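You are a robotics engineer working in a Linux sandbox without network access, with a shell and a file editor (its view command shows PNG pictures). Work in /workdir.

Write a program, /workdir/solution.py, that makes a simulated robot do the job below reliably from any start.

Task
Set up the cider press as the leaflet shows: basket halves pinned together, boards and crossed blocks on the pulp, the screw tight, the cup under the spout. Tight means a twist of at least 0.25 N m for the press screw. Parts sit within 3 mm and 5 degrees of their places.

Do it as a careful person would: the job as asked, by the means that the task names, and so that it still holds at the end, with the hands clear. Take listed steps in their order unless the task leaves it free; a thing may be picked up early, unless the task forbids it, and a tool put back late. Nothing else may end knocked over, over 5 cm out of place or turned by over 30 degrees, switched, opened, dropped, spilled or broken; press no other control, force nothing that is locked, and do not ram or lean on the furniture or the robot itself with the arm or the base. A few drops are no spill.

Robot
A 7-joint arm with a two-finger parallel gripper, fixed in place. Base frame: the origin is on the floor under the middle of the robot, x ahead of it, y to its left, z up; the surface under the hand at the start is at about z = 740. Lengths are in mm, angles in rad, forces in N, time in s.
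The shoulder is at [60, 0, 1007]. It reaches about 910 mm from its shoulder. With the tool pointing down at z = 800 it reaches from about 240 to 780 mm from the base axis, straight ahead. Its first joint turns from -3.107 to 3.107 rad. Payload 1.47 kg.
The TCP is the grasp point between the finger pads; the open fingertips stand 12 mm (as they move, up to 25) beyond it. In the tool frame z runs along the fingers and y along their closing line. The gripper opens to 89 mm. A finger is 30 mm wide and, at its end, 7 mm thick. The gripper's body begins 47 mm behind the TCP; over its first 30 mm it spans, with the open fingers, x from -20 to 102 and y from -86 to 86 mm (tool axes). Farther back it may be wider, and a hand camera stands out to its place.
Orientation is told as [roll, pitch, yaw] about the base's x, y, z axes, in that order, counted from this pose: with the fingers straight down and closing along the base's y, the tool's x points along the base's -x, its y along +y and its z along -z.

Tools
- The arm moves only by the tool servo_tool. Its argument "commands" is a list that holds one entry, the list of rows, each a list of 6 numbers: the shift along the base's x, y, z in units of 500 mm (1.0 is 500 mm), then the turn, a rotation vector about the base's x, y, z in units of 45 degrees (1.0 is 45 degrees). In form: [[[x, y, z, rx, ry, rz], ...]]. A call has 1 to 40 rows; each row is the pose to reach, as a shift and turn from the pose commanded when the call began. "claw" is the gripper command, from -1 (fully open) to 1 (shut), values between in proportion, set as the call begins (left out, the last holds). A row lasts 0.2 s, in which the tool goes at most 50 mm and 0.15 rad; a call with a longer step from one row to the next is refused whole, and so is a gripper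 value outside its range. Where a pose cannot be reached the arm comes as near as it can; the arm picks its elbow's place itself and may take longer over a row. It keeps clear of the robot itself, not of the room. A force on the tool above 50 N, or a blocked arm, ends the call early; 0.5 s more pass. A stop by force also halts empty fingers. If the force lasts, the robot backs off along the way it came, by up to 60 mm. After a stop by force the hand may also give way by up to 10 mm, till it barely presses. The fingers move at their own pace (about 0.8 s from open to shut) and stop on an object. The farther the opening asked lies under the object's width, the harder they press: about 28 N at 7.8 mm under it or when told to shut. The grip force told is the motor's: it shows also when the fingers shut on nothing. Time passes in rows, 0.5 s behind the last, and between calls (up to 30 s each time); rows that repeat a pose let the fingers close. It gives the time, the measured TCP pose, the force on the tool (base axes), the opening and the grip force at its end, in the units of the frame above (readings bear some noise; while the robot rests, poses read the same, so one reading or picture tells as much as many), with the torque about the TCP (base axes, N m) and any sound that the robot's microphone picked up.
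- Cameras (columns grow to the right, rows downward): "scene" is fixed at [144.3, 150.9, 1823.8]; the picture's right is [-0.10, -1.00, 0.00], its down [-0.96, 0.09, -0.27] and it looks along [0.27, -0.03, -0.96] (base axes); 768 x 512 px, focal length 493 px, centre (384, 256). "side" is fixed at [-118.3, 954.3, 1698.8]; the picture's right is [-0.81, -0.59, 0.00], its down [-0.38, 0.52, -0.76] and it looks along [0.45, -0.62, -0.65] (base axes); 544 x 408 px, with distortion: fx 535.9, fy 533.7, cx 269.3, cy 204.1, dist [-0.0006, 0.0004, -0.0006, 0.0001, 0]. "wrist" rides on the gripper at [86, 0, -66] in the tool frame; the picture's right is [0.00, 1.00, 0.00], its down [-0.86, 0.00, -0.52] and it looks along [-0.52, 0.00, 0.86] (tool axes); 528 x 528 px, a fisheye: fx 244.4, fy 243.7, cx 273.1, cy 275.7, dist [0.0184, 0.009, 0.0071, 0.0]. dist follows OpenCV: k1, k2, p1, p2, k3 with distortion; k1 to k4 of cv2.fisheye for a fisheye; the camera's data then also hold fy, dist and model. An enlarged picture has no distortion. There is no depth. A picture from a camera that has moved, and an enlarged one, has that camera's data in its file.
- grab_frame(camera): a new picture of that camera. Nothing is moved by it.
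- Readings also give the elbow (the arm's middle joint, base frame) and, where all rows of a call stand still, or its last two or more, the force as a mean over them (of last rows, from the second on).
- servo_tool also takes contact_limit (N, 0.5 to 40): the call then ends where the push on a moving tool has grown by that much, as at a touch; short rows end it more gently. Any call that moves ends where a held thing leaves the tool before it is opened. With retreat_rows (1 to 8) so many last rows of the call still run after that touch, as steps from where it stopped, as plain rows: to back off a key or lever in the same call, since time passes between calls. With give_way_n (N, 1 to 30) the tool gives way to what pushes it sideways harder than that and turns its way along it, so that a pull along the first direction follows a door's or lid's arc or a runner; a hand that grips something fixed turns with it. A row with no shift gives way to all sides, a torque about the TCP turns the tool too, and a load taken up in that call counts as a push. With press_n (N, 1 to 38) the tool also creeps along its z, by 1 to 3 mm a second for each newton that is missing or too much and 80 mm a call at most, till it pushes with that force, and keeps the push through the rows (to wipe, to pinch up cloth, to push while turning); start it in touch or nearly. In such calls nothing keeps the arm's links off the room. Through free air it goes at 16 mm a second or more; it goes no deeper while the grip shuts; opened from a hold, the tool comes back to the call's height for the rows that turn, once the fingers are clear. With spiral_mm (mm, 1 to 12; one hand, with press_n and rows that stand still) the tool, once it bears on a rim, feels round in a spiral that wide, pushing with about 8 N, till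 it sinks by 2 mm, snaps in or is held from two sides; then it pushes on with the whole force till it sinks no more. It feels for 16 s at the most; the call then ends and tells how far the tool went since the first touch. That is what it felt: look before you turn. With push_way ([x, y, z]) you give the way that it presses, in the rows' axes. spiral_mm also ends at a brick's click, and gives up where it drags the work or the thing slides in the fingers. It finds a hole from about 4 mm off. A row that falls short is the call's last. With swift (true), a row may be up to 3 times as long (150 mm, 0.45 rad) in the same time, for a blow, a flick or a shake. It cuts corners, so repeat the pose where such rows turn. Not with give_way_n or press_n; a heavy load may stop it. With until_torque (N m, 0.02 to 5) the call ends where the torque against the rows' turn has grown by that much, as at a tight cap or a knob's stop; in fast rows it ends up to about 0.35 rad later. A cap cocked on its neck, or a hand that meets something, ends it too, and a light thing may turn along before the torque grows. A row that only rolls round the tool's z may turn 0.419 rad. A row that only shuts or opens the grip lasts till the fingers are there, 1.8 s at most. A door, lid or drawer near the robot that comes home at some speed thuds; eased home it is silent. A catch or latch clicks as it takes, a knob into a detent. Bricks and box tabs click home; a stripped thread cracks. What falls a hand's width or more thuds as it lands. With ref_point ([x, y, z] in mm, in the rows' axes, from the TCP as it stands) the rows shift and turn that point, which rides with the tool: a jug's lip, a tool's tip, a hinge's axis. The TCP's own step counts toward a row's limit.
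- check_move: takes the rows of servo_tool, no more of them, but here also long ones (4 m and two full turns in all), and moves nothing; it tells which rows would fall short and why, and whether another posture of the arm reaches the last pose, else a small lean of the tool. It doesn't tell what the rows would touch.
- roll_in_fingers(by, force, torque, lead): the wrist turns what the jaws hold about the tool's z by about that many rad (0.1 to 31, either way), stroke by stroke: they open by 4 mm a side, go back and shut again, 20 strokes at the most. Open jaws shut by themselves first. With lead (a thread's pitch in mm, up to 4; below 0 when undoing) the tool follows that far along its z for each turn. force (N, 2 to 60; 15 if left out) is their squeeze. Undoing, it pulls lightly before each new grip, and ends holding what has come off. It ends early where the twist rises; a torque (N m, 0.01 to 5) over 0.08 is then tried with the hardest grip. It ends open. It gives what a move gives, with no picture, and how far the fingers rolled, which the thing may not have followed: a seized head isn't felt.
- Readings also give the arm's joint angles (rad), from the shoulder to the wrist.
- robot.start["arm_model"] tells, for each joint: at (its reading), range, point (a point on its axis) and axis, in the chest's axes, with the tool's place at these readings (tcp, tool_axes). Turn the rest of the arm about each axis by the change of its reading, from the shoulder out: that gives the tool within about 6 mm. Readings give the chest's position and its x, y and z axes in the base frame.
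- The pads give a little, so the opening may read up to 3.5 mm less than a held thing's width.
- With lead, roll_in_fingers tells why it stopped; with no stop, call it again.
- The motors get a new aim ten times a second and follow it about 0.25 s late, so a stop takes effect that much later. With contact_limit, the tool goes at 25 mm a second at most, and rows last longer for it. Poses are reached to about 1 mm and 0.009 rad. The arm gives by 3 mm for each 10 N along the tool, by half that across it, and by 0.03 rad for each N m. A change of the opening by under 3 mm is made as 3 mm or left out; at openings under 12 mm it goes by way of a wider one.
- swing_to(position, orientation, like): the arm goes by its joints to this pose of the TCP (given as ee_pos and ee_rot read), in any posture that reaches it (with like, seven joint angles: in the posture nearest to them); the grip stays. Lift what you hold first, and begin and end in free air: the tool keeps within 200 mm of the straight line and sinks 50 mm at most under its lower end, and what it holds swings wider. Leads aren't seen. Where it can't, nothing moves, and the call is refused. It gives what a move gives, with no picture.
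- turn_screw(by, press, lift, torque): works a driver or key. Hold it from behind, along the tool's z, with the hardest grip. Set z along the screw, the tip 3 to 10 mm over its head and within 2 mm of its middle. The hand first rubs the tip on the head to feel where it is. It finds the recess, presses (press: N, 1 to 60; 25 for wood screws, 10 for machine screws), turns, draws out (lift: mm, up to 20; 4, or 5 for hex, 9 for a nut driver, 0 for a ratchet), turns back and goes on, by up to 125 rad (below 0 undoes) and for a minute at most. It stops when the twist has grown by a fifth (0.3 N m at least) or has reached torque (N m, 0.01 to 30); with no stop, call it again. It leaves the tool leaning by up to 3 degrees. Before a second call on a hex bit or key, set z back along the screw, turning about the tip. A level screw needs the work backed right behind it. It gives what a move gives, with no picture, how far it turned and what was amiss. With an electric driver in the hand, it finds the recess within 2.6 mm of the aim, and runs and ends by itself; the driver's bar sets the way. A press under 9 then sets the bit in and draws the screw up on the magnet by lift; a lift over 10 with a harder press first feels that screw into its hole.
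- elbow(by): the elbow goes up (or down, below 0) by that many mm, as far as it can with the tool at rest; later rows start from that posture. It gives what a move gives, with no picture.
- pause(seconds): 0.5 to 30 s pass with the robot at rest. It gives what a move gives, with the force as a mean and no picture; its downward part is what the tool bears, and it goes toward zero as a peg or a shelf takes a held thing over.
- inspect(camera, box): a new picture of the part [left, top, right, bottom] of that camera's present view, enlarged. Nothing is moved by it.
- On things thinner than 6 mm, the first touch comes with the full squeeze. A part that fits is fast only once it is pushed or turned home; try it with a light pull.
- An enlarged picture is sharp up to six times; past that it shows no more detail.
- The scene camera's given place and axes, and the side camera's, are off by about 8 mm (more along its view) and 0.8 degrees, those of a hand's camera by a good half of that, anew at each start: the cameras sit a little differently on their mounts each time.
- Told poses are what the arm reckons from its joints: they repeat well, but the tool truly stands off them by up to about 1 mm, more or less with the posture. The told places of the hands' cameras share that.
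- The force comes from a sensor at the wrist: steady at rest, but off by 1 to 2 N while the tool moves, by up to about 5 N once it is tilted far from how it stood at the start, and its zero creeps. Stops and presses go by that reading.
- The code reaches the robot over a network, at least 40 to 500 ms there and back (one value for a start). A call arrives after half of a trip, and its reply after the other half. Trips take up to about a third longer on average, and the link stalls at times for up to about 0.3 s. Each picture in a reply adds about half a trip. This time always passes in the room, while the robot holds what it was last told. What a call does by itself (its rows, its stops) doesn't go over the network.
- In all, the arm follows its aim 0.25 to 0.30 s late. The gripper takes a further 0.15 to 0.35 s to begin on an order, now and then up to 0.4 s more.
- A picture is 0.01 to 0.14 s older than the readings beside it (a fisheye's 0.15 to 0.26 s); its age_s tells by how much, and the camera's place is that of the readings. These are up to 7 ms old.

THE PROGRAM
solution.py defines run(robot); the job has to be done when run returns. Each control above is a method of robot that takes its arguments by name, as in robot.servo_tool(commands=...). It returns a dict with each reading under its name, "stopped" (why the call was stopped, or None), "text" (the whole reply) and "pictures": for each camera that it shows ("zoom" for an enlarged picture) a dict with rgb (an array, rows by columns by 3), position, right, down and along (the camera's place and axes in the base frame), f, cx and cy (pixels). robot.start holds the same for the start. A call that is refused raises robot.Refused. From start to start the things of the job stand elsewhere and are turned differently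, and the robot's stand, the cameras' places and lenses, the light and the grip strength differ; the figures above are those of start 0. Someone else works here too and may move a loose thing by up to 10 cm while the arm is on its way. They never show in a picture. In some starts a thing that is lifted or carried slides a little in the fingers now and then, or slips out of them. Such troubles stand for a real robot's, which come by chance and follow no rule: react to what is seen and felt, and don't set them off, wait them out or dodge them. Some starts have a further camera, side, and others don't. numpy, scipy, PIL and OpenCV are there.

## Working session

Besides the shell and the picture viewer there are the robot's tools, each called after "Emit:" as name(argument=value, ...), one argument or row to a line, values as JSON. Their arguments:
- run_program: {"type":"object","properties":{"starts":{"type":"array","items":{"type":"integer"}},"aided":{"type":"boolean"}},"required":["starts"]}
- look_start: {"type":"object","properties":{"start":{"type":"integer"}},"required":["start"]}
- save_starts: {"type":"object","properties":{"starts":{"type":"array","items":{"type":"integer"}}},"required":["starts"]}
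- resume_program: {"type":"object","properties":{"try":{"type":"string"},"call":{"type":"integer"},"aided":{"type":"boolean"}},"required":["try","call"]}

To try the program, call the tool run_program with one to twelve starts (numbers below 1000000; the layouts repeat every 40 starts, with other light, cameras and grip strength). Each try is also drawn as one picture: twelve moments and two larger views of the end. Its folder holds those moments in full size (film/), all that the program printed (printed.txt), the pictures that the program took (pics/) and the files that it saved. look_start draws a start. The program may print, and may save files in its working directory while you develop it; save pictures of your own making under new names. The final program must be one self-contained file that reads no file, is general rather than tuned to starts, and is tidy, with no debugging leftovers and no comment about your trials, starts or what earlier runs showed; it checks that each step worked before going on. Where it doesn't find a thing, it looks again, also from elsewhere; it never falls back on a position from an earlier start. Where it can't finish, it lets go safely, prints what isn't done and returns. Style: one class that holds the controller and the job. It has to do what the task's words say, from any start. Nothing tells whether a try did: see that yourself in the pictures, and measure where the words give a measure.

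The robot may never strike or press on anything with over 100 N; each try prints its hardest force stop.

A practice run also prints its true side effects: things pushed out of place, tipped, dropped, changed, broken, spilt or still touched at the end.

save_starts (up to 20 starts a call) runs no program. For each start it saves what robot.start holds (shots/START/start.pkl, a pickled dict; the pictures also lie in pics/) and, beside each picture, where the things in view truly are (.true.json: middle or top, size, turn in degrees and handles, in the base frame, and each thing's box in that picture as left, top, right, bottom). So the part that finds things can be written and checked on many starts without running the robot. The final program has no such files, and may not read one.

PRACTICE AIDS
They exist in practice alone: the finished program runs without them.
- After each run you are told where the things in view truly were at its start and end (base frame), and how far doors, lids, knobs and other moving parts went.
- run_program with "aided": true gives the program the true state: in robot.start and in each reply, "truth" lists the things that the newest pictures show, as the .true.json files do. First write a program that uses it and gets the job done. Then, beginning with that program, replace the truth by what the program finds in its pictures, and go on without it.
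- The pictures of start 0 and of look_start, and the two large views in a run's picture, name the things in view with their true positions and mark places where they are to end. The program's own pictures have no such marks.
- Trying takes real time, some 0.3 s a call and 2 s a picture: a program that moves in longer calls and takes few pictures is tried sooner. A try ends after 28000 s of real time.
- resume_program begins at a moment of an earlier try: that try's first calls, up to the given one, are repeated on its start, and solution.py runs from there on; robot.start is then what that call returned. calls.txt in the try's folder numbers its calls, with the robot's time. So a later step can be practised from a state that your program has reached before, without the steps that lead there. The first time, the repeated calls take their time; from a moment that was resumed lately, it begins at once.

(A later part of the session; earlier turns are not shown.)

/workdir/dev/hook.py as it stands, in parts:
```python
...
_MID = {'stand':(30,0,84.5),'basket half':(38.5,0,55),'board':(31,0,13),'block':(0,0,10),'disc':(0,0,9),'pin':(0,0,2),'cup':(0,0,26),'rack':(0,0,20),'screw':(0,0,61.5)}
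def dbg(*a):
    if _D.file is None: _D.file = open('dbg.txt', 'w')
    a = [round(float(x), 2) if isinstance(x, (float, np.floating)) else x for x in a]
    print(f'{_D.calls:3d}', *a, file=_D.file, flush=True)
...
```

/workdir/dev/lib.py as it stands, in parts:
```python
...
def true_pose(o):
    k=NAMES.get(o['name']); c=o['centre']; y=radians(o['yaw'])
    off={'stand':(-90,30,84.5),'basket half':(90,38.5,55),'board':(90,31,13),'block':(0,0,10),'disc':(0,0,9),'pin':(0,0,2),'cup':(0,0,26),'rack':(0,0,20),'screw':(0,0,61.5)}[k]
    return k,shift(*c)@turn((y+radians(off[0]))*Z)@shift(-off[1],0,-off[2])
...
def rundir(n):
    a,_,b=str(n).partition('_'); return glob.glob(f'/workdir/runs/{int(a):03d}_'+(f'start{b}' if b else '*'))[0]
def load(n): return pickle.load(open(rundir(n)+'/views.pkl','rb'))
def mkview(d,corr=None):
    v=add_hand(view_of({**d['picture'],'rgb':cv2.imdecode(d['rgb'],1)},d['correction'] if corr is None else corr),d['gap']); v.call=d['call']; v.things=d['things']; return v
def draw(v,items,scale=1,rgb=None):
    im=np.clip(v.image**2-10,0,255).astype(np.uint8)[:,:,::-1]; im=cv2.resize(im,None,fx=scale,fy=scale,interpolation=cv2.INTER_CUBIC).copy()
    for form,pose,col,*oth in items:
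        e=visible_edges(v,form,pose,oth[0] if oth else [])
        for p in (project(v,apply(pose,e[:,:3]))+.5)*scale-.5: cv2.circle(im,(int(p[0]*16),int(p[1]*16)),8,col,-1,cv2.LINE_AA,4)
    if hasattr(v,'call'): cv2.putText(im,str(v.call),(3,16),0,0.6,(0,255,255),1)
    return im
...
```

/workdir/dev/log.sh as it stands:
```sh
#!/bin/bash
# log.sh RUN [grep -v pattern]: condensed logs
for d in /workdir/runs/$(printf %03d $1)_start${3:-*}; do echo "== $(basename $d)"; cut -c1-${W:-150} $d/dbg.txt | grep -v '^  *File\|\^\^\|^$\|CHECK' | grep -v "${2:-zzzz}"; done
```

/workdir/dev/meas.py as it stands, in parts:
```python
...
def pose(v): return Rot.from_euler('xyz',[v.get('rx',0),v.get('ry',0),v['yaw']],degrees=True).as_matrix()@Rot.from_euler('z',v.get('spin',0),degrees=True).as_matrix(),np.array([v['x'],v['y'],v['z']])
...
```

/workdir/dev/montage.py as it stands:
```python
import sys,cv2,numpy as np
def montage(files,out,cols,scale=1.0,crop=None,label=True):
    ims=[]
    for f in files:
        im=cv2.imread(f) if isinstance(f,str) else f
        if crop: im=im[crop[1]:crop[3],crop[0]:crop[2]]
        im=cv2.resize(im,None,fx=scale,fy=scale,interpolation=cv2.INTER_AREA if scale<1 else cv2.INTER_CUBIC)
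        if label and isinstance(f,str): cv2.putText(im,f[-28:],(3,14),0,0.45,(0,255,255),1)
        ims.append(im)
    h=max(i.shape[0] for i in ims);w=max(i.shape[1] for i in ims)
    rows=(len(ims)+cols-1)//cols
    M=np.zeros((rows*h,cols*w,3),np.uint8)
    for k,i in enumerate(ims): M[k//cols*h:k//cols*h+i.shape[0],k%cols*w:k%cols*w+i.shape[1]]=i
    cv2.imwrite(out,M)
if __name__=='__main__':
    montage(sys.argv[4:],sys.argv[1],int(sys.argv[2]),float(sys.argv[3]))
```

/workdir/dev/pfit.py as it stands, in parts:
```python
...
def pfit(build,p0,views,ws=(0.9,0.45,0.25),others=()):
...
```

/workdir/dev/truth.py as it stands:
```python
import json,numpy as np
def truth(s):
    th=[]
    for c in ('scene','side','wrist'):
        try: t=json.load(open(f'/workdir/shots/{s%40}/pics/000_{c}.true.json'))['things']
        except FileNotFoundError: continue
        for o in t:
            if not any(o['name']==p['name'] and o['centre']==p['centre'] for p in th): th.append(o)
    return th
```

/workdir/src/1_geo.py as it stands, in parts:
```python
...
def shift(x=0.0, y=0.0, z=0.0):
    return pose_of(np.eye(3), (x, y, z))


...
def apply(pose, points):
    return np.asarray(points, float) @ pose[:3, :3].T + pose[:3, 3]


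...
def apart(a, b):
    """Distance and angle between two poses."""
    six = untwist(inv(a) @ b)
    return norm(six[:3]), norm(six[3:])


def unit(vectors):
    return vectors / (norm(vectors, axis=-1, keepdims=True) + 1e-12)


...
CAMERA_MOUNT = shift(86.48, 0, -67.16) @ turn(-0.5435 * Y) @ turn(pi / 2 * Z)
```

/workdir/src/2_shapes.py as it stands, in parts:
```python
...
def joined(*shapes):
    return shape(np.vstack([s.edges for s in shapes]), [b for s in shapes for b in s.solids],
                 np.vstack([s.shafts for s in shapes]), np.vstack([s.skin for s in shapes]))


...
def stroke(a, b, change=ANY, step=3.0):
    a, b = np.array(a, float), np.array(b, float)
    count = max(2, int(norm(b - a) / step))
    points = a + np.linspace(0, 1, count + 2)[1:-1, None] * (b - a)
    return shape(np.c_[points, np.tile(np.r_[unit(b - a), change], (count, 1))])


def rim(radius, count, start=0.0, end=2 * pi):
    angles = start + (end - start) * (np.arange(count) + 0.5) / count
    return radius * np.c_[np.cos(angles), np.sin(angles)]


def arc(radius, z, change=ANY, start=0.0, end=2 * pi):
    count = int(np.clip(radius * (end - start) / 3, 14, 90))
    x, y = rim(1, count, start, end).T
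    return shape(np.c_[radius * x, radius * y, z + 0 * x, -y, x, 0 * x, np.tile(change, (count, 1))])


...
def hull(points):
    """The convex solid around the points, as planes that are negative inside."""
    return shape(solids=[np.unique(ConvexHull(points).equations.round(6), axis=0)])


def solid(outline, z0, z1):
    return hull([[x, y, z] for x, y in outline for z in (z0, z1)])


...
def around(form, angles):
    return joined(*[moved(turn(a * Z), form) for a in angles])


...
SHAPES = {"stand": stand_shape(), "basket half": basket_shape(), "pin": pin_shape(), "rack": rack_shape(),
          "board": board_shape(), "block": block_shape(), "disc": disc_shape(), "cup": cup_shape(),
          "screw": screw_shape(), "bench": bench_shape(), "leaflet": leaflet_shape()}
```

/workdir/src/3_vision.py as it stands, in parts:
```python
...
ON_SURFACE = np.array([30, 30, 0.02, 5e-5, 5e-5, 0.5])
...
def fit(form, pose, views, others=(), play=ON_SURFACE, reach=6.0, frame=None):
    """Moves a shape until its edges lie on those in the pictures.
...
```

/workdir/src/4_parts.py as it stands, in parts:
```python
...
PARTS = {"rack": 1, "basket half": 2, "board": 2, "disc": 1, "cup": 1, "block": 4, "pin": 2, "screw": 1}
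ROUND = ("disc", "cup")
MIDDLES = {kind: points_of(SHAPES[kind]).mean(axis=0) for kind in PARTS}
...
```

```bash
cd /workdir && sed -n 215,275p runs/020_start2/dbg.txt | grep -v 'press 0\|CHECK' | cut -c1-520 | awk '$1<420'
```

```text
348 plan screw  [2.59]
348    grip screw [-7.5 4.2 119.5 | -15.3 -58.6 -26.5] 63 2.59 to [0.0 0.0 167.0 | 0.0 0.0 0.0]
353    doubt screw 0.78 0.88 178 [-2.4 1.0 -0.7 | 0.6 1.2 0.0] E(0.0 0.6 -1.2) z3.7
357    track screw 0.82 0.93 199 [-0.5 0.3 -0.3 | 0.1 0.3 -0.1]
359    track screw 0.83 0.99 194 [0.6 -0.3 -0.3 | -0.2 -0.3 0.9]
361    gap 53.6 [-0.5  0.4 -0.9]
362    track screw 0.86 0.92 183 [-0.2 0.0 0.2 | 0.0 0.0 0.5]
362    bias [-0.4 0.0 0.4 | 0.0 0.3 -0.0] E(-0.3 -0.7 -0.1) z6.1 
367    held 0.86 0.69 183 [-0.1 0.0 0.1 | -0.0 0.2 0.0] 53.6 T(2.2 -0.0 -0.9) M(0.0 0.0 0.0) tilt 0/0
370    held 0.85 0.71 183 [-0.1 -0.0 0.1 | -0.0 0.2 0.1] 53.6 T(1.9 -0.6 -0.5) M(0.1 0.1 -0.1) tilt 1/0
373    stop stopped in row 4: the force on the tool changed by of 4 [-1.7 -0.4 -2.1 | -0.3 0.1 0.0] [ 0.3  0.9 -1.3]
374    held 0.74 0.66 183 [-0.0 -0.0 0.1 | -0.0 0.2 0.0] 53.6 T(1.8 -0.1 -1.1) M(0.2 0.1 -0.1) tilt 1/0
374    short 2.6 [ 0.3  0.9 -1.3] E(0.1 -1.6 0.1) z169.6
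378    track screw 0.76 0.42 115 [0.1 -1.3 -0.7 | -0.0 0.0 -12.2]
378    seated [0.1 -1.3 1.9 | -0.0 0.0 -12.2] E(0.1 -2.6 0.5) z169.0
381    track screw 0.82 0.45 88 [-1.9 0.0 -0.0 | 0.0 -0.0 10.3]
381    screw [1.6 -1.1 169.6 | -0.0 0.0 118.2]
383    TEXT time: 744.0; ee_pos: [578.3, 17.0, 1030.3]; ee_rot: [0.012, 0.012, 0.499]; ft_force: [-0.6, 0.1, -0.3]; mean force: [-0.45, 0.07, -0.35]; wrist_torque: [-0.03, -0.1, 0.01]; finger_gap: 68.0; finger_force: 0.1; joint angles: [0.185, 0.152, -0.168, 1.674, 0.031, 1.335, 2.653]; elbow: [155.1, 9.0, 1289.1]; chest position: [-0.1, -0.2, 1007.1
383 {'stopped': None, 'time': 744.0, 'ee_pos': [578.3, 17.0, 1030.3], 'ee_rot': [0.012, 0.012, 0.499], 'ft_force': [-0.6, 0.1, -0.3], 'mean force': [-0.45, 0.07, -0.35], 'wrist_torque': [-0.03, -0.1, 0.01], 'finger_gap': 68.0, 'finger_force': 0.1, 'joint angles': [0.185, 0.152, -0.168, 1.674, 0.031, 1.335, 2.653], 'elbow': [155.1, 9.0, 1289.1], 'chest position': [-0.1, -0.2, 1007.1], 'chest axes': [[1.0, 0.0, 0.0], [0.0, 1.0, 0.0], [0.0, 0.0, 1.0]], 'fingers rolled': 18.326, 'strokes': 7} 7.0, 1030.3]
385    TEXT time: 803.3; ee_pos: [578.4, 17.4, 1025.5]; ee_rot: [0.002, -0.014, -3.121]; ft_force: [-0.6, -0.1, -0.4]; mean force: [-0.62, 0.05, -0.36]; wrist_torque: [0.0, -0.11, 0.0]; finger_gap: 65.6; finger_force: 0.0; joint angles: [0.03, 0.148, 0.005, 1.691, -0.002, 1.316, 0.012]; elbow: [155.0, 3.1, 1289.0]; chest position: [-0.1, -0.2, 1007.1
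385 {'stopped': 'the twist at the wrist rose to the torque asked for', 'time': 803.3, 'ee_pos': [578.4, 17.4, 1025.5], 'ee_rot': [0.002, -0.014, -3.121], 'ft_force': [-0.6, -0.1, -0.4], 'mean force': [-0.62, 0.05, -0.36], 'wrist_torque': [0.0, -0.11, 0.0], 'finger_gap': 65.6, 'finger_force': 0.0, 'joint angles': [0.03, 0.148, 0.005, 1.691, -0.002, 1.316, 0.012], 'elbow': [155.0, 3.1, 1289.0], 'chest position': [-0.1, -0.2, 1007.1], 'chest axes': [[1.0, 0.0, 0.0], [0.0, 1.0, 0.0], [0.0, 0.0, 1.0]], 'fingers rolled':
387 plan cup  [2.02]
387    grip cup [0.0 4.8 48.3 | -23.5 -23.5 -87.8] 66 2.02 to [135.0 0.0 16.0 | 0.0 0.0 0.0]
393    track cup 0.83 1.0 171 [1.0 -3.0 -0.0 | -0.0 -0.0 -0.0]
395    track cup 0.88 1.0 171 [0.4 -1.9 -0.0 | -0.0 0.0 -0.0]
397    gap 55.2 [-0.5  0.5 -0.9]
398    track cup 0.67 0.82 156 [0.5 -1.9 0.0 | -0.0 -0.0 -0.0]
398    bias [0.4 0.0 0.6 | 0.0 -1.3 -0.0] E(0.3 -6.3 0.0) z0.0 
399    route 1210.0 -20 72
402    held 0.71 0.92 156 [0.6 0.0 -0.8 | 0.1 -1.4 -0.0] 55.2 T(-0.8 0.2 -0.2) M(0.0 0.0 -0.6) tilt 0/1
405    held 0.75 0.92 155 [0.2 -0.0 -0.3 | 0.0 -0.1 -0.0] 55.2 T(-0.4 0.4 0.9) M(0.3 -0.0 -0.9) tilt 2/0
```

```bash
cd /workdir && for s in 0 4 5; do echo "== $s"; grep -n '' runs/020_start$s/dbg.txt | sed 's/^[0-9]*://' | awk '/plan pin/{f=1} f' | grep -v 'CHECK\|File\|\^\^\|^$' | cut -c1-140 | head -$([ $s = 5 ] && echo 30 || echo 48) | tail -$([ $s = 5 ] && echo 30 || echo 30); done
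```

```text
== 0
115    held 0.88 1.0 133 [1.2 -0.0 0.7 | -0.1 -3.6 -0.1] 12.0 T(-0.1 -0.6 0.7) M(-1.6 0.1 1.3) tilt 0/3
115    short -1.3 [-0.3  0.   0.1] E(-4.5 -0.7 -1.3) z180.7
118    press 0.76 898 [-0.9 -0.4 0.0 | 0.0 -0.0 1.2]
119    track pin 0.95 0.95 128 [1.1 -0.2 -0.0 | -0.0 -0.0 -0.2]
119    seated [1.1 -0.2 -0.0 | -0.0 -0.0 -0.2] E(-1.4 -1.0 -0.0) z182.0
119 plan pin  [1.19]
119    grip pin [0.0 3.8 42.6 | -7.9 -7.9 -89.8] 22 1.19 to [0.0 -83.0 182.0 | 0.0 0.0 90.0]
124    track pin 0.99 0.9 114 [-0.4 -0.0 0.0 | -0.0 -0.0 -1.5]
126    track pin 0.99 0.99 116 [-0.3 -0.7 0.0 | 0.0 -0.0 0.1]
128    gap 12.0 [-0.3  0.   0.5]
129    track pin 1.0 1.0 99 [-0.3 -0.2 -0.0 | 0.0 -0.0 0.0]
129    bias [0.7 0.0 0.1 | 0.1 -1.9 -0.0] E(-2.0 -0.2 -0.0) z40.0 
134    stop stopped in row 18: the force on the tool changed b of 40 [-42.3 84.5 6.9 | -0.2 -0.0 -0.9] [-1.8 -0.2  1.8]
135    held 0.9 1.0 113 [0.2 -0.0 4.1 | -0.3 0.8 0.2] 12.0 T(0.3 -0.1 3.7) M(0.8 0.2 4.0) tilt 2/1
136    half 0.89 0.84 115 [3.07 2.34 0.  ]
136    half 0.92 0.8 91 [-0.44 -0.63  0.  ]
136    eyes [-2.12 -9.44  0.  ] [ 1.33 11.51  0.  ]
137    stop stopped in row 3: the force on the tool changed by of 29 [-73.9 117.4 24.8 | -3.3 14.1 -9.4] [-1.5 -0.3  1.2]
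138    held 0.89 1.0 114 [-0.5 -0.0 -0.1 | -0.3 1.0 0.2] 12.3 T(-0.1 0.4 4.0) M(1.1 0.4 3.8) tilt 3/1
138    short 37.0 [-1.5 -0.3  1.2] E(-0.8 -0.1 -0.0) z219.0
139    stop stopped in row 3: the force on the tool changed by of 25 [-35.8 118.1 10.2 | -2.6 1.1 -9.3] [-2.4 -0.7  2.8]
140    held 0.91 1.0 112 [-0.3 -0.1 -0.1 | -0.4 0.9 0.3] 12.3 T(-0.6 0.7 3.9) M(1.5 0.7 3.6) tilt 3/2
141    half 0.88 0.83 112 [-0.04 -0.1   0.  ]
141    half 0.97 0.8 90 [-0.35 -0.27 -0.  ]
141    eyes [  0.11 -10.64   0.  ] [ 0.32 10.31  0.  ]
142    stop stopped in row 4: the force on the tool changed by of 29 [-71.2 115.2 28.6 | -4.3 14.9 -8.7] [-0.8  0.  -0.1]
143    held 0.93 1.0 121 [-0.1 -0.2 0.0 | -0.3 0.1 0.1] 12.3 T(-0.1 0.4 4.0) M(1.5 0.7 3.6) tilt 4/2
143    short 33.1 [-0.8  0.  -0.1] E(-0.4 -0.4 0.1) z215.1
144    stop stopped in row 4: the force on the tool changed by of 25 [-31.4 112.3 9.1 | -3.2 0.9 -8.1] [-1.1 -0.4  0.1]
145    held 0.94 1.0 123 [0.0 -0.1 0.0 | -0.3 -0.1 0.1] 12.3 T(-0.3 -0.0 4.0) M(1.4 0.8 3.7) tilt 4/2
== 4
143    stop None of 11 [-12.0 -0.6 4.1 | 0.3 3.7 -0.1] [-0.2 -1.6 -0.1]
144    held 0.98 0.0 79 [0.3 0.0 0.1 | -0.0 -1.0 0.1] 12.0 T(2.3 -0.1 -0.1) M(2.0 -0.1 0.2) tilt 11/11
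144    short 38.6 [-0.2 -1.6 -0.1] E(-2.7 -0.1 0.6) z220.6
146    held 1.0 0.0 100 [-0.4 -0.0 -0.0 | 0.1 1.0 -0.0] 12.0 T(2.0 -0.5 0.7) M(2.4 -0.1 -0.1) tilt 0/1
147    half 0.8 0.87 143 [ 0.   -0.29 -0.  ]
147    half 0.83 0.89 115 [-0.1  -0.32  0.  ]
147    eyes [  0.28 -12.21  -0.  ] [ 0.33 12.24  0.  ]
148    stop None of 10 [-12.2 -0.2 3.7 | -0.1 3.8 -0.0] [-0.5 -1.3 -0.9]
149    held 0.98 0.0 79 [0.3 0.0 0.1 | -0.0 -1.0 0.1] 12.0 T(2.4 0.3 0.6) M(1.9 -0.1 0.2) tilt 11/11
149    short 39.1 [-0.5 -1.3 -0.9] E(-2.1 0.2 1.1) z221.1
151    held 0.99 0.0 99 [-0.4 -0.0 -0.0 | 0.1 1.0 -0.0] 12.0 T(1.7 0.6 0.5) M(2.4 -0.2 -0.0) tilt 0/1
152    half 0.79 0.86 140 [ 0.03  0.1  -0.  ]
152    half 0.84 0.91 115 [0.01 0.11 0.  ]
152    eyes [ -0.11 -12.22  -0.  ] [-0.11 12.21  0.  ]
153    stop None of 11 [-12.5 0.4 5.0 | 0.1 3.9 -0.2] [-0.6 -1.4 -0.1]
154    held 0.9 0.0 79 [-0.1 0.0 0.1 | 0.0 0.3 0.1] 12.0 T(2.5 -0.3 0.4) M(2.5 -0.1 -0.0) tilt 11/10
154    short 37.9 [-0.6 -1.4 -0.1] E(-2.0 -0.4 0.8) z219.9
156    held 0.89 0.15 85 [0.5 0.0 0.9 | 0.0 0.7 -0.0] 12.0 T(1.6 -0.1 0.3) M(3.6 -0.1 0.8) tilt 1/1
157    half 0.8 0.83 137 [ 0.22 -0.02 -0.  ]
157    half 0.85 0.89 115 [ 0.11 -0.    0.  ]
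157    eyes [ -0.02 -12.    -0.  ] [-0.02 12.33  0.  ]
158    stop None of 10 [-12.7 0.4 4.5 | -0.0 3.8 -0.1] [-0.6 -1.2 -0.3]
159    held 0.95 0.22 104 [-0.1 0.0 0.3 | 0.1 0.9 0.1] 12.0 T(4.1 0.2 -0.2) M(4.2 -0.1 0.8) tilt 8/9
159    short 38.0 [-0.6 -1.2 -0.3] E(-2.9 0.3 0.0) z220.1
159 SETBACK the pin did not go down into its place
160    stop None of 7 [19.6 -0.4 14.2 | 0.0 -0.2 -0.1] [-0.8 -1.5 -0.4]
161    held 0.95 0.0 81 [-0.5 0.0 0.1 | 0.0 1.4 0.1] 12.0 T(3.6 -0.4 0.0) M(4.7 -0.1 0.5) tilt 8/8
161 Traceback (most recent call last):
    job = CiderPress(_Spy(robot)); job.run()
    self.assemble()
== 5
 98 plan pin  [2.76  inf 1.04 1.04]
 98    grip pin [0.0 19.5 44.2 | -31.3 -31.3 -86.0] 22 2.76 to [0.0 -83.0 182.0 | 0.0 0.0 90.0]
104    doubt pin 0.91 0.03 228 [0.2 -1.2 0.5 | -0.0 -0.0 -0.1] E(1.6 -0.2 -0.0) z40.0
106    track pin 1.0 0.0 122 [0.1 -2.7 -0.0 | 0.0 -0.0 -0.0]
108    track pin 0.99 0.0 113 [-0.4 -0.1 -0.0 | 0.0 -0.0 0.1]
110    gap 11.9 [0.5 0.8 0. ]
111    track pin 0.95 0.0 84 [-0.5 -2.3 0.0 | -0.0 -0.0 1.9]
111    bias [-0.3 -0.0 0.1 | 0.2 0.7 -0.0] E(-3.4 0.6 -0.0) z40.0 
115    stop None of 40 [-10.2 2.3 7.8 | 4.0 0.2 5.1] [-0.8  0.8 -0.1]
116    stop None of 40 [3.4 -207.0 -12.7 | 69.0 0.3 82.3] [-0.3  0.8 -0.4]
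117 Traceback (most recent call last):
    job = CiderPress(_Spy(robot)); job.run()
    self.assemble()
    while self.next_step():
    self.carry_out(self.choose(kind, free))
    self.put(plan)
    (self.insert_pin if plan.spot and thing.kind == "pin" else self.lower)(plan, attempt)
    self.carry([shift(z=34) @ plan.thing.pose @ shift(z=target[2, 3] - plan.thing.pose[2, 3] + 6 * (attempt == 0)),
                target @ shift(0, -26 * near, 40)], 8, 5)
    return self.follow(paced(tools, step) + tools[-1:], contact_limit=limit)
    reply = self.note(self.robot.servo_tool(commands=[np.round(rows, 6).tolist()], **options))
    o = getattr(s.r, n)(**k); _D.time = o.get('time', _D.time)
Refused: row 1 steps farther than a row can; nothing moved
117 END time 212.4 real 259 cpu 19
```

```bash
cd /workdir
cat > /tmp/slant.py <<'EOF1'
import sys,re; sys.path.insert(0,'/workdir/dev'); from lib import *
R=[]
for s in (0,2,3,4,5,6,8):
    D={d['call']:d for d in load(f'20_{s}')}
    for l in open(rundir(f'20_{s}')+'/dbg.txt'):
        m=re.match(r' *(\d+) +track (basket half|\w+)',l)
        if not m or m[2]=='screw': continue
        d=D[int(m[1])]; v=mkview(d); k=m[2]; tool=v.told@inv(CAMERA_MOUNT)
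        ps=[p for kk,p,h in d['things'] if kk==k]; p=min(ps,key=lambda p:norm(apply(p,MIDDLES[k])-tool[:3,3]))
        if p[2,3]>790: continue
        T=[true_pose(o)[1] for o in d['truth'] if NAMES.get(o['name'])==k]
        if not T: continue
        t=min(T,key=lambda t:norm(t[:3,3]-p[:3,3])); oth=[s_@inv(q) for kk,q,_ in d['things'] if q is not p and apart(q,p)[0]<330 for s_ in SHAPES[kk].solids]
        ray=unit(apply(p,MIDDLES[k])-v.pose[:3,3]); h=unit(ray*[1,1,0]); row=[s,k,np.degrees(np.arccos(-ray[2])),norm(apply(p,MIDDLES[k])-v.pose[:3,3])]
        for rise in (.02,.5,1.5):
            f=fit(SHAPES[k],p,[v],oth,np.r_[ON_SURFACE[:2],rise,ON_SURFACE[3:5],5e-5 if k in ROUND else .5],5)
            e=apply(f.pose,_MID[k])-apply(t,_MID[k]); row+=[e@h,e[2],f.edges]
        R.append(row)
pickle.dump(R,open('/tmp/slant.pkl','wb'))
for k in PARTS:
    for lo,hi in((0,35),(35,60),(60,99)):
        A=np.array([r[2:] for r in R if r[1]==k and lo<=r[2]<hi])
        if len(A): print(f'{k:12s} {lo:2d} n={len(A):2d}',' | '.join(f'along {A[:,c].mean():5.1f}±{A[:,c].std():.1f} z {A[:,c+1].mean():4.1f}±{A[:,c+1].std():.1f} e {A[:,c+2].mean():.2f}' for c in(2,5,8)))
for s in (0,2,3,4,5,6,8):
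    A=np.array([r[2:] for r in R if r[0]==s]); print(s,A[:,8].mean().round(2),A[:,9].mean().round(2),[l.strip()[:60] for l in open(rundir(f'20_{s}')+'/dbg.txt') if 'calib' in l])
EOF1
python3 /tmp/slant.py
```

```text
Traceback (most recent call last):
  File "/tmp/slant.py", line 17, in <module>
    e=apply(f.pose,_MID[k])-apply(t,_MID[k]); row+=[e@h,e[2],f.edges]
                   ^^^^
NameError: name '_MID' is not defined
```

```bash
cd /workdir && echo "MID=_MID" >> dev/lib.py && sed -i 's/_MID\[/MID[/g' /tmp/slant.py && python3 /tmp/slant.py
```

```text
basket half   0 n=30 along  -0.2±0.5 z -0.1±0.2 e 0.78 | along  -0.2±0.5 z -0.0±0.2 e 0.79 | along  -0.2±0.5 z  0.0±0.3 e 0.79
basket half  35 n=12 along  -0.3±0.8 z -0.0±0.0 e 0.74 | along  -0.3±0.8 z  0.1±0.2 e 0.74 | along  -0.4±0.8 z  0.1±0.2 e 0.75
board         0 n=13 along   0.1±0.7 z  0.0±0.0 e 0.95 | along   0.1±0.7 z  0.0±0.1 e 0.95 | along   0.1±0.7 z  0.1±0.2 e 0.95
board        35 n=11 along   0.1±0.5 z  0.0±0.0 e 0.95 | along   0.1±0.5 z -0.0±0.1 e 0.95 | along   0.1±0.5 z -0.1±0.2 e 0.95
disc          0 n= 5 along  -0.2±0.2 z -0.0±0.0 e 0.96 | along  -0.0±0.2 z -0.5±0.1 e 0.96 | along   0.2±0.2 z -0.8±0.2 e 0.96
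disc         35 n= 7 along  -0.3±0.4 z -0.0±0.0 e 0.92 | along   0.0±0.3 z -0.5±0.2 e 0.94 | along   0.2±0.3 z -0.8±0.3 e 0.94
cup           0 n= 2 along   0.4±0.5 z  0.0±0.0 e 0.50 | along   1.5±1.8 z  0.1±0.1 e 0.50 | along   0.3±0.7 z  0.2±0.3 e 0.49
cup          35 n= 6 along   0.7±0.7 z  0.0±0.0 e 0.76 | along   0.6±0.8 z  0.1±0.1 e 0.76 | along   0.5±1.0 z  0.2±0.3 e 0.76
cup          60 n= 3 along   4.6±1.3 z -0.0±0.0 e 0.72 | along   4.6±1.1 z -0.0±0.2 e 0.72 | along   4.3±0.6 z  0.3±0.7 e 0.76
block         0 n=14 along  -0.1±0.4 z -0.0±0.0 e 0.99 | along  -0.1±0.4 z  0.0±0.1 e 0.99 | along  -0.1±0.4 z  0.1±0.3 e 0.99
block        35 n=31 along   1.3±5.6 z  0.0±0.0 e 0.95 | along   1.2±5.6 z  0.1±0.1 e 0.95 | along   1.1±5.6 z  0.2±0.4 e 0.96
block        60 n= 5 along   1.2±0.9 z  0.0±0.0 e 0.96 | along   0.9±0.9 z  0.2±0.1 e 0.97 | along   0.4±1.1 z  0.4±0.3 e 0.95
pin           0 n=14 along   0.4±0.3 z -0.0±0.0 e 0.98 | along   0.4±0.3 z -0.0±0.0 e 0.98 | along   0.5±0.3 z -0.1±0.1 e 0.98
pin          35 n=13 along   1.3±0.7 z -0.1±0.3 e 0.99 | along   1.3±0.7 z -0.1±0.3 e 1.00 | along   1.3±0.7 z -0.1±0.4 e 1.00
pin          60 n= 9 along   2.0±0.7 z -0.0±0.0 e 0.99 | along   2.1±0.6 z -0.1±0.1 e 0.98 | along   2.1±1.0 z -0.1±0.3 e 0.98
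0 0.72 -0.01 ['13 calibration [ 2.9  0.3 -6.4] [ 1.15  4.26 -0.03] [0.97 0.']
2 1.21 0.09 ['14 calibration [-4.7  -2.75  0.95] [ 6.44 -7.9  11.34] [0.92']
3 0.49 -0.16 ['14 calibration [-1.46 -1.92  6.51] [-7.25  2.56 14.02] [0.96']
4 0.41 0.09 ['12 calibration [ 3.2  -3.13 -5.71] [ 0.65 -3.2   8.23] [0.95']
5 0.76 -0.02 ['16 calibration [-0.21  0.66 -1.63] [ 5.87  2.98 -2.63] [0.98']
6 0.02 -0.05 ['15 calibration [-0.87  2.82 -0.55] [ 0.54 -7.07 -1.19] [0.96']
8 -0.05 0.11 ['16 calibration [ 0.43 -3.21  6.54] [  3.87  -2.93 -11.14] [0']
```

```bash
cd /workdir && cat > /tmp/tv.py <<'EOF1'
import sys; sys.path.insert(0,'/workdir/dev'); from lib import *
# tv.py scale kind run:call ... -> overlay of the TRUE pose
ims=[]; k=sys.argv[2]
for a in sys.argv[3:]:
    r,c=a.split(':'); d=min(load(r),key=lambda d:abs(d['call']-int(c))); v=mkview(d)
    ims.append(draw(v,[(SHAPES[k],true_pose(o)[1],(0,255,0)) for o in d['truth'] if NAMES.get(o['name'])==k],float(sys.argv[1])))
montage(ims,'/tmp/m1.png',min(3,len(ims)))
EOF1
cp /tmp/tv.py dev/tv.py; python3 dev/tv.py 1 cup 20_2:393 20_2:395 20_2:398; cp /tmp/m1.png /tmp/m2.png; python3 dev/tv.py 1 pin 20_5:106 20_5:108 20_5:111; python3 -c "
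import cv2,numpy as np; cv2.imwrite('/tmp/m1.png',np.vstack([cv2.imread('/tmp/m2.png'),cv2.imread('/tmp/m1.png')]))"
```

```text
(no output)
```

View /tmp/m1.png

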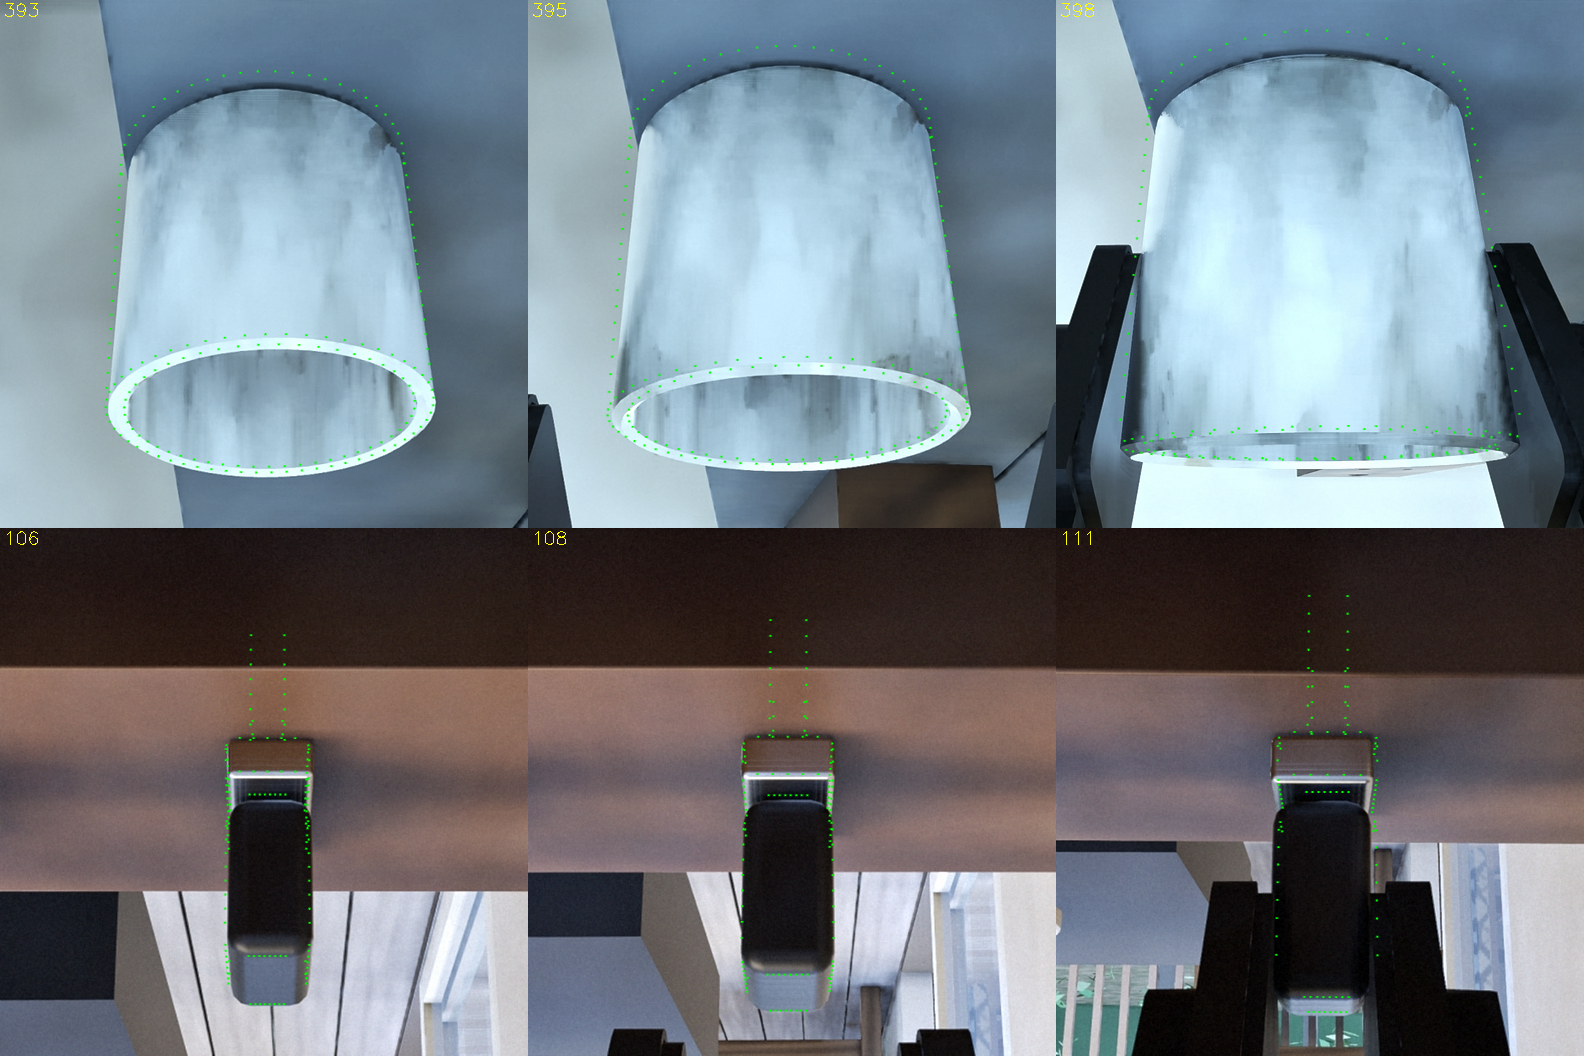

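```bash
cd /workdir && cat dev/pfit.py; W=130 dev/log.sh 20 'cand\|doubt' 3 | tail -32 | head -24
```

```text
# parametric fit: build(params)->(shape,pose); views; maximises the contrast on the edges
import sys; sys.path.insert(0,'/workdir/dev'); from lib import *
from scipy.optimize import minimize
def score(build,p,views,w,others=()):
    form,pose=build(p); tot=[]
    for v in views:
        e=visible_edges(v,form,pose,list(others))
        if len(e)<3: continue
        s=scan(v,e,pose,2.5*w); c=s.contrast/(s.contrast+.4); g=np.exp(-(s.offsets/w)**2); g/=g.sum()
        tot.append(c@g-0.6*c.mean(axis=1))
    return np.hstack(tot).mean()
def pfit(build,p0,views,ws=(0.9,0.45,0.25),others=()):
    k=list(p0); x=np.array([p0[a] for a in k],float); f=lambda x,w:-score(build,Record(**dict(zip(k,x))),views,w,others)
    for w in ws:
        best=f(x,w)
        for it in range(4):
            for i in range(len(x)):
                for d in (w*.7/(1+it),-w*.7/(1+it)):
                    for _ in range(4):
                        y=x.copy(); y[i]+=d; fy=f(y,w)
                        if fy<best: x,best=y,fy
                        else: break
        print(w,round(best,3),{a:round(float(b),2) for a,b in zip(k,x)},flush=True)
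    return Record(**dict(zip(k,x)))
432 {'stopped': 'the twist at the wrist rose to the torque asked for', 'time': 880.9, 'ee_pos': [329.7, 536.9, 1021.7], 'ee_rot': 
finger_gap: 65.7
finger_force: 0.0
joint angles: [0.766, 0.494, 0.485, 1.272, -0.225, 1.435, -0.386]
elbow: [173.0, 142.0, 1242.9]
chest position: [0.1, 0.1, 1007.0]
chest axes: [[1.0, 0.0, 0.0], [0.0, 1.0, 0.0], [0.0, 0.0, 1.0]]
hardest press of base, trunk or arm so far: 60 N
stops so far: 1
fingers rolled: 7.016
strokes: 5
stopped: the twist at the wrist rose to the torque asked for
434 plan cup  [1.21]
434    grip cup [-1.2 2.1 49.2 | -7.9 -13.6 -59.6] 66 1.21 to [135.0 0.0 16.0 | 0.0 0.0 0.0]
440    track cup 0.73 1.0 171 [-0.3 -0.4 0.0 | -0.0 -0.0 0.0]
442    track cup 0.76 1.0 170 [0.4 -0.3 0.0 | -0.0 -0.0 0.0]
444    gap 55.2 [-1.7  0.9  0.3]
445    track cup 0.65 0.74 168 [1.4 -2.1 -0.0 | 0.0 0.0 -0.0]
445    bias [-0.5 -0.1 -0.5 | -0.1 1.3 0.0] E(1.7 -3.7 -0.0) z-0.0 
449    held 0.87 1.0 168 [0.2 0.0 -0.0 | 0.0 -0.1 -0.0] 55.2 T(-0.7 0.5 -0.2) M(0.1 0.0 -0.0) tilt 0/0
450    press 0.57 363 [0.4 2.6 -0.0 | -0.0 0.0 -1.4]
452    held 0.86 0.92 168 [-0.0 -0.0 0.0 | -0.0 0.0 0.0] 55.2 T(-0.6 -0.4 0.4) M(0.1 -0.0 0.0) tilt 0/0
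453    press 0.28 140 [0.0 0.1 0.0 | 0.0 0.0 -0.4]
453 SETBACK the press is not where it was
```

```bash
cd /workdir && grep -h 'hardest press' runs/020_*/dbg.txt | cut -c1-80 | grep '^hardest' ; head -c 600 runs/020_start3/calls.txt; grep -c '' runs/020_start3/calls.txt; grep -i 'press of\|60 N' runs/020_start3/calls.txt | head -3 | cut -c1-300; W=150 dev/log.sh 20 'cand\|doubt\|track\|held\|press 0\|bias\|gap\|half 0\|eyes\|seated\|plan' 3 | grep '^ *[0-9]' | grep -v "TEXT\|{'stop"| head -50; cat > /tmp/cup.py <<'EOF1'
import sys; sys.path.insert(0,'/workdir/dev'); from pfit import *
for run,calls in(('20_2',(393,395,398,422,424)),('20_3',(440,442,445))):
  D={d['call']:d for d in load(run)}
  for c in calls[:3]:
    v=mkview(D[c]); t=[true_pose(o)[1] for o in D[c]['truth'] if o['name']=='juice cup'][0]
    def build(p):
        flanks=[stroke([0,0,0],[0,0,1])]
        eye=apply(inv(t),v.pose[:3,3]); a=np.arctan2(eye[1],eye[0]); b=np.arccos(27/norm(eye[:2]))
        fl=[stroke([p.r0*np.cos(a+s*b),p.r0*np.sin(a+s*b),p.z0],[p.r1*np.cos(a+s*b),p.r1*np.sin(a+s*b),p.h]) for s in(-1,1)]
        wall=around(hull([[r,y,z] for r,z in((23.5,0),(25.2,0),(25.2,51),(26.8,51)) for y in(-4.8,4.8)]),np.arange(18)*pi/9)
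        return joined(wall,solid(rim(25,12),0,4),arc(p.r0,p.z0),arc(p.r1,p.h),arc(p.ri,p.h),*fl),t@shift(z=p.z)
    print(run,c,end=' '); pfit(build,dict(r0=26,z0=.5,r1=27.7,ri=25,h=52.3,z=0),[v],ws=(.5,))
EOF1
python3 /tmp/cup.py
```

```text
hardest press of base, trunk or arm so far: 60 N
hardest press of base, trunk or arm so far: 60 N
1 10.9 s servo_tool
2 11.8 s servo_tool
3 12.0 s grab_frame
4 13.2 s inspect
5 16.1 s servo_tool
6 16.3 s inspect
7 22.0 s servo_tool
8 22.2 s inspect
9 27.9 s servo_tool
10 28.1 s inspect
11 29.4 s servo_tool
12 31.1 s swing_to
13 33.9 s servo_tool
14 34.1 s inspect
15 37.2 s servo_tool
16 37.4 s grab_frame
17 37.8 s inspect
18 38.1 s inspect
19 38.4 s inspect
20 38.7 s inspect
21 39.0 s inspect
22 39.4 s inspect
23 39.7 s inspect
24 40.0 s inspect
25 40.4 s inspect
26 53.5 s servo_tool
27 55.3 s servo_tool
28 55.5 s grab_frame
29 55.8 s inspect
30 56.2 s inspect
31 56.5 s inspect
32 56.9 s i455
  0 stand 0.91
  3 stand 0.65
  9    joints [-0.52  0.06  0.63 -0.01 -0.2   0.03  0.13]
 14 calibration [-1.46 -1.92  6.51] [-7.25  2.56 14.02] [0.96 0.89 0.96 0.91 0.98] [0.55 0.5  0.3  0.46 0.37]
 14 bench 0.51 [446.22   7.04 739.99   0.    -0.     0.78] leaflet 0.49 [676.16 355.48   0.    -0.     0.    -0.03]
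 27    joints [ 0.64  0.04 -0.73  0.01  0.12 -0.05 -0.09]
 37 missing []
 37    grip basket half [37.6 -55.2 111.9 | 18.7 6.3 -141.9] 24 1.69 to [0.2 0.0 84.0 | 0.0 0.0 180.0]
 59    short -0.5 [ 0.3 -0.3 -0.5] E(1.1 0.3 -0.4) z83.5
 63    grip basket half [66.7 -3.2 111.9 | 11.8 -11.8 89.4] 24 1.02 to [-0.2 0.0 84.0 | 0.0 0.0 0.0]
 86    short 0.4 [-0.6  0.4 -0.3] E(0.3 -1.4 0.3) z84.4
 90    grip pin [0.0 19.5 44.2 | -31.3 -31.3 -86.0] 22 1.99 to [0.0 -83.0 182.0 | 0.0 0.0 90.0]
107    stop stopped in row 36: the arm was blocked (forearm on of 40 [-26.3 8.4 15.6 | 7.3 0.1 7.4] [ 0.3 -0.9 -1. ]
114    short 0.7 [ 0.2 -0.7  1. ] E(2.3 1.1 0.7) z182.7
118    grip pin [0.0 0.0 40.4 | -0.0 -0.0 -90.0] 22 1.04 to [0.0 83.0 182.0 | 0.0 0.0 90.0]
142    short 0.6 [-0.3 -0.3  2.5] E(0.4 -0.3 0.6) z182.6
146    grip board [30.0 0.0 38.6 | -0.0 -0.0 -90.0] 24 2.29 to [-0.6 0.0 159.0 | 0.0 0.0 180.0]
166    short 0.2 [-0.3  0.4  1.5] E(-0.1 -0.1 0.2) z159.2
170    grip board [30.0 -0.0 38.6 | 0.0 -0.0 90.0] 24 2.71 to [-0.6 0.0 159.0 | 0.0 0.0 180.0]
190    short 0.3 [-0.1  0.9  2.3] E(0.3 0.1 -0.6) z159.3
194    grip board [30.0 -0.0 38.6 | 0.0 -0.0 90.0] 24 2.36 to [0.6 0.0 159.0 | 0.0 0.0 0.0]
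218    stop stopped in row 7: the force on the tool changed by of 21 [0.6 -0.8 -35.4 | -0.3 -0.2 -0.1] [-0.2  0.1  0.5]
219    short 34.8 [-0.2  0.1  0.5] E(-0.2 -0.5 -0.4) z193.8
223    stop stopped in row 7: the force on the tool changed by of 21 [1.2 -0.5 -35.3 | 0.4 -0.3 0.5] [-0.7  0.1  0.6]
224    short 33.9 [-0.7  0.1  0.6] E(0.1 -0.6 -0.8) z193.0
228    stop stopped in row 8: the force on the tool changed by of 23 [0.8 -0.1 -35.6 | 0.1 0.2 -0.4] [-0.4  0.5  0.7]
229    short 34.7 [-0.4  0.5  0.7] E(0.3 -0.7 -0.2) z193.7
233    stop stopped in row 7: the force on the tool changed by of 21 [0.0 0.7 -35.8 | 0.1 0.0 0.2] [-0.5  0.1  0.6]
234    short 34.7 [-0.5  0.1  0.6] E(0.2 -0.1 -0.3) z193.7
239    short 0.4 [-0.3  0.6  0.7] E(-0.0 -0.6 0.3) z159.4
243    grip board [30.0 -0.0 38.6 | 0.0 -0.0 90.0] 24 2.76 to [0.6 0.0 159.0 | 0.0 0.0 0.0]
262    stop stopped in row 7: the force on the tool changed by of 21 [0.5 -0.3 -35.6 | -0.1 -0.2 0.4] [-0.7  0.2  0.3]
263    short 34.6 [-0.7  0.2  0.3] E(0.1 -0.9 -0.4) z193.7
267    stop stopped in row 21: the force on the tool changed b of 21 [0.4 0.5 -0.9 | 0.2 0.1 -0.1] [-0.3  0.4  0.3]
268    short 0.2 [-0.3  0.4  0.3] E(0.8 -0.1 -0.7) z159.2
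272    grip block [0.0 0.0 27.4 | -0.0 -0.0 -90.0] 32 2.07 to [0.0 26.0 185.0 | 0.0 0.0 90.0]
292    short -0.1 [-0.5  0.5  1.2] E(0.6 -1.1 -0.1) z184.9
296    grip block [-0.0 -0.0 27.4 | 0.0 -0.0 90.0] 32 1.97 to [0.0 -26.0 185.0 | 0.0 0.0 90.0]
316    short -0.2 [-0.3  0.4  2. ] E(0.3 -0.6 -0.1) z184.9
320    grip block [-0.0 6.8 30.5 | 11.8 -11.8 89.4] 32 2.76 to [26.0 0.0 205.0 | 0.0 0.0 0.0]
341    short -0.1 [-1.   0.7  1.5] E(0.4 -0.9 -0.0) z205.0
345    grip block [0.0 -6.8 30.5 | -11.8 -11.8 -89.4] 32 2.69 to [-26.0 0.0 205.0 | 0.0 0.0 0.0]
366    short 0.9 [-0.5  0.1  2.3] E(0.4 0.4 0.9) z205.9
370    grip disc [0.0 -0.0 32.0 | 0.0 -0.0 120.0] 42 1.69 to [0.0 0.0 225.0 | 0.0 0.0 0.0]
392    stop stopped in row 9: the force on the tool changed by of 9 [0.1 0.3 -1.8 | -0.1 -0.2 0.1] [-0.6  0.4 -1.4]
393    short 1.0 [-0.6  0.4 -1.4] E(-1.1 0.0 1.0) z226.0
397    grip screw [-2.2 -1.3 124.6 | 3.9 -14.7 29.8] 68 1.3 to [0.0 0.0 167.0 | 0.0 0.0 0.0]
421    short -0.4 [-0.6 -0.1 -1. ] E(0.3 -0.4 0.1) z166.6
428    screw [-2.7 -1.2 166.6 | 0.0 -0.0 -119.3]
434    grip cup [-1.2 2.1 49.2 | -7.9 -13.6 -59.6] 66 1.21 to [135.0 0.0 16.0 | 0.0 0.0 0.0]
20_2 393 0.5 -0.301 {'r0': 26.09, 'z0': 2.28, 'r1': 27.93, 'ri': 24.47, 'h': 53.0, 'z': 0.0}
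20_2 395 0.5 -0.229 {'r0': 26.26, 'z0': 2.37, 'r1': 26.74, 'ri': 26.58, 'h': 52.3, 'z': 0.0}
20_2 398 0.5 -0.274 {'r0': 26.29, 'z0': 3.42, 'r1': 27.41, 'ri': 24.47, 'h': 52.65, 'z': 0.0}
20_3 440 0.5 -0.228 {'r0': 25.47, 'z0': 0.27, 'r1': 27.93, 'ri': 25.0, 'h': 52.82, 'z': 0.0}
20_3 442 0.5 -0.189 {'r0': 25.77, 'z0': 1.2, 'r1': 26.82, 'ri': 23.95, 'h': 52.01, 'z': 0.0}
20_3 445 0.5 -0.229 {'r0': 25.59, 'z0': 1.49, 'r1': 26.91, 'ri': 26.9, 'h': 52.07, 'z': 0.0}
```

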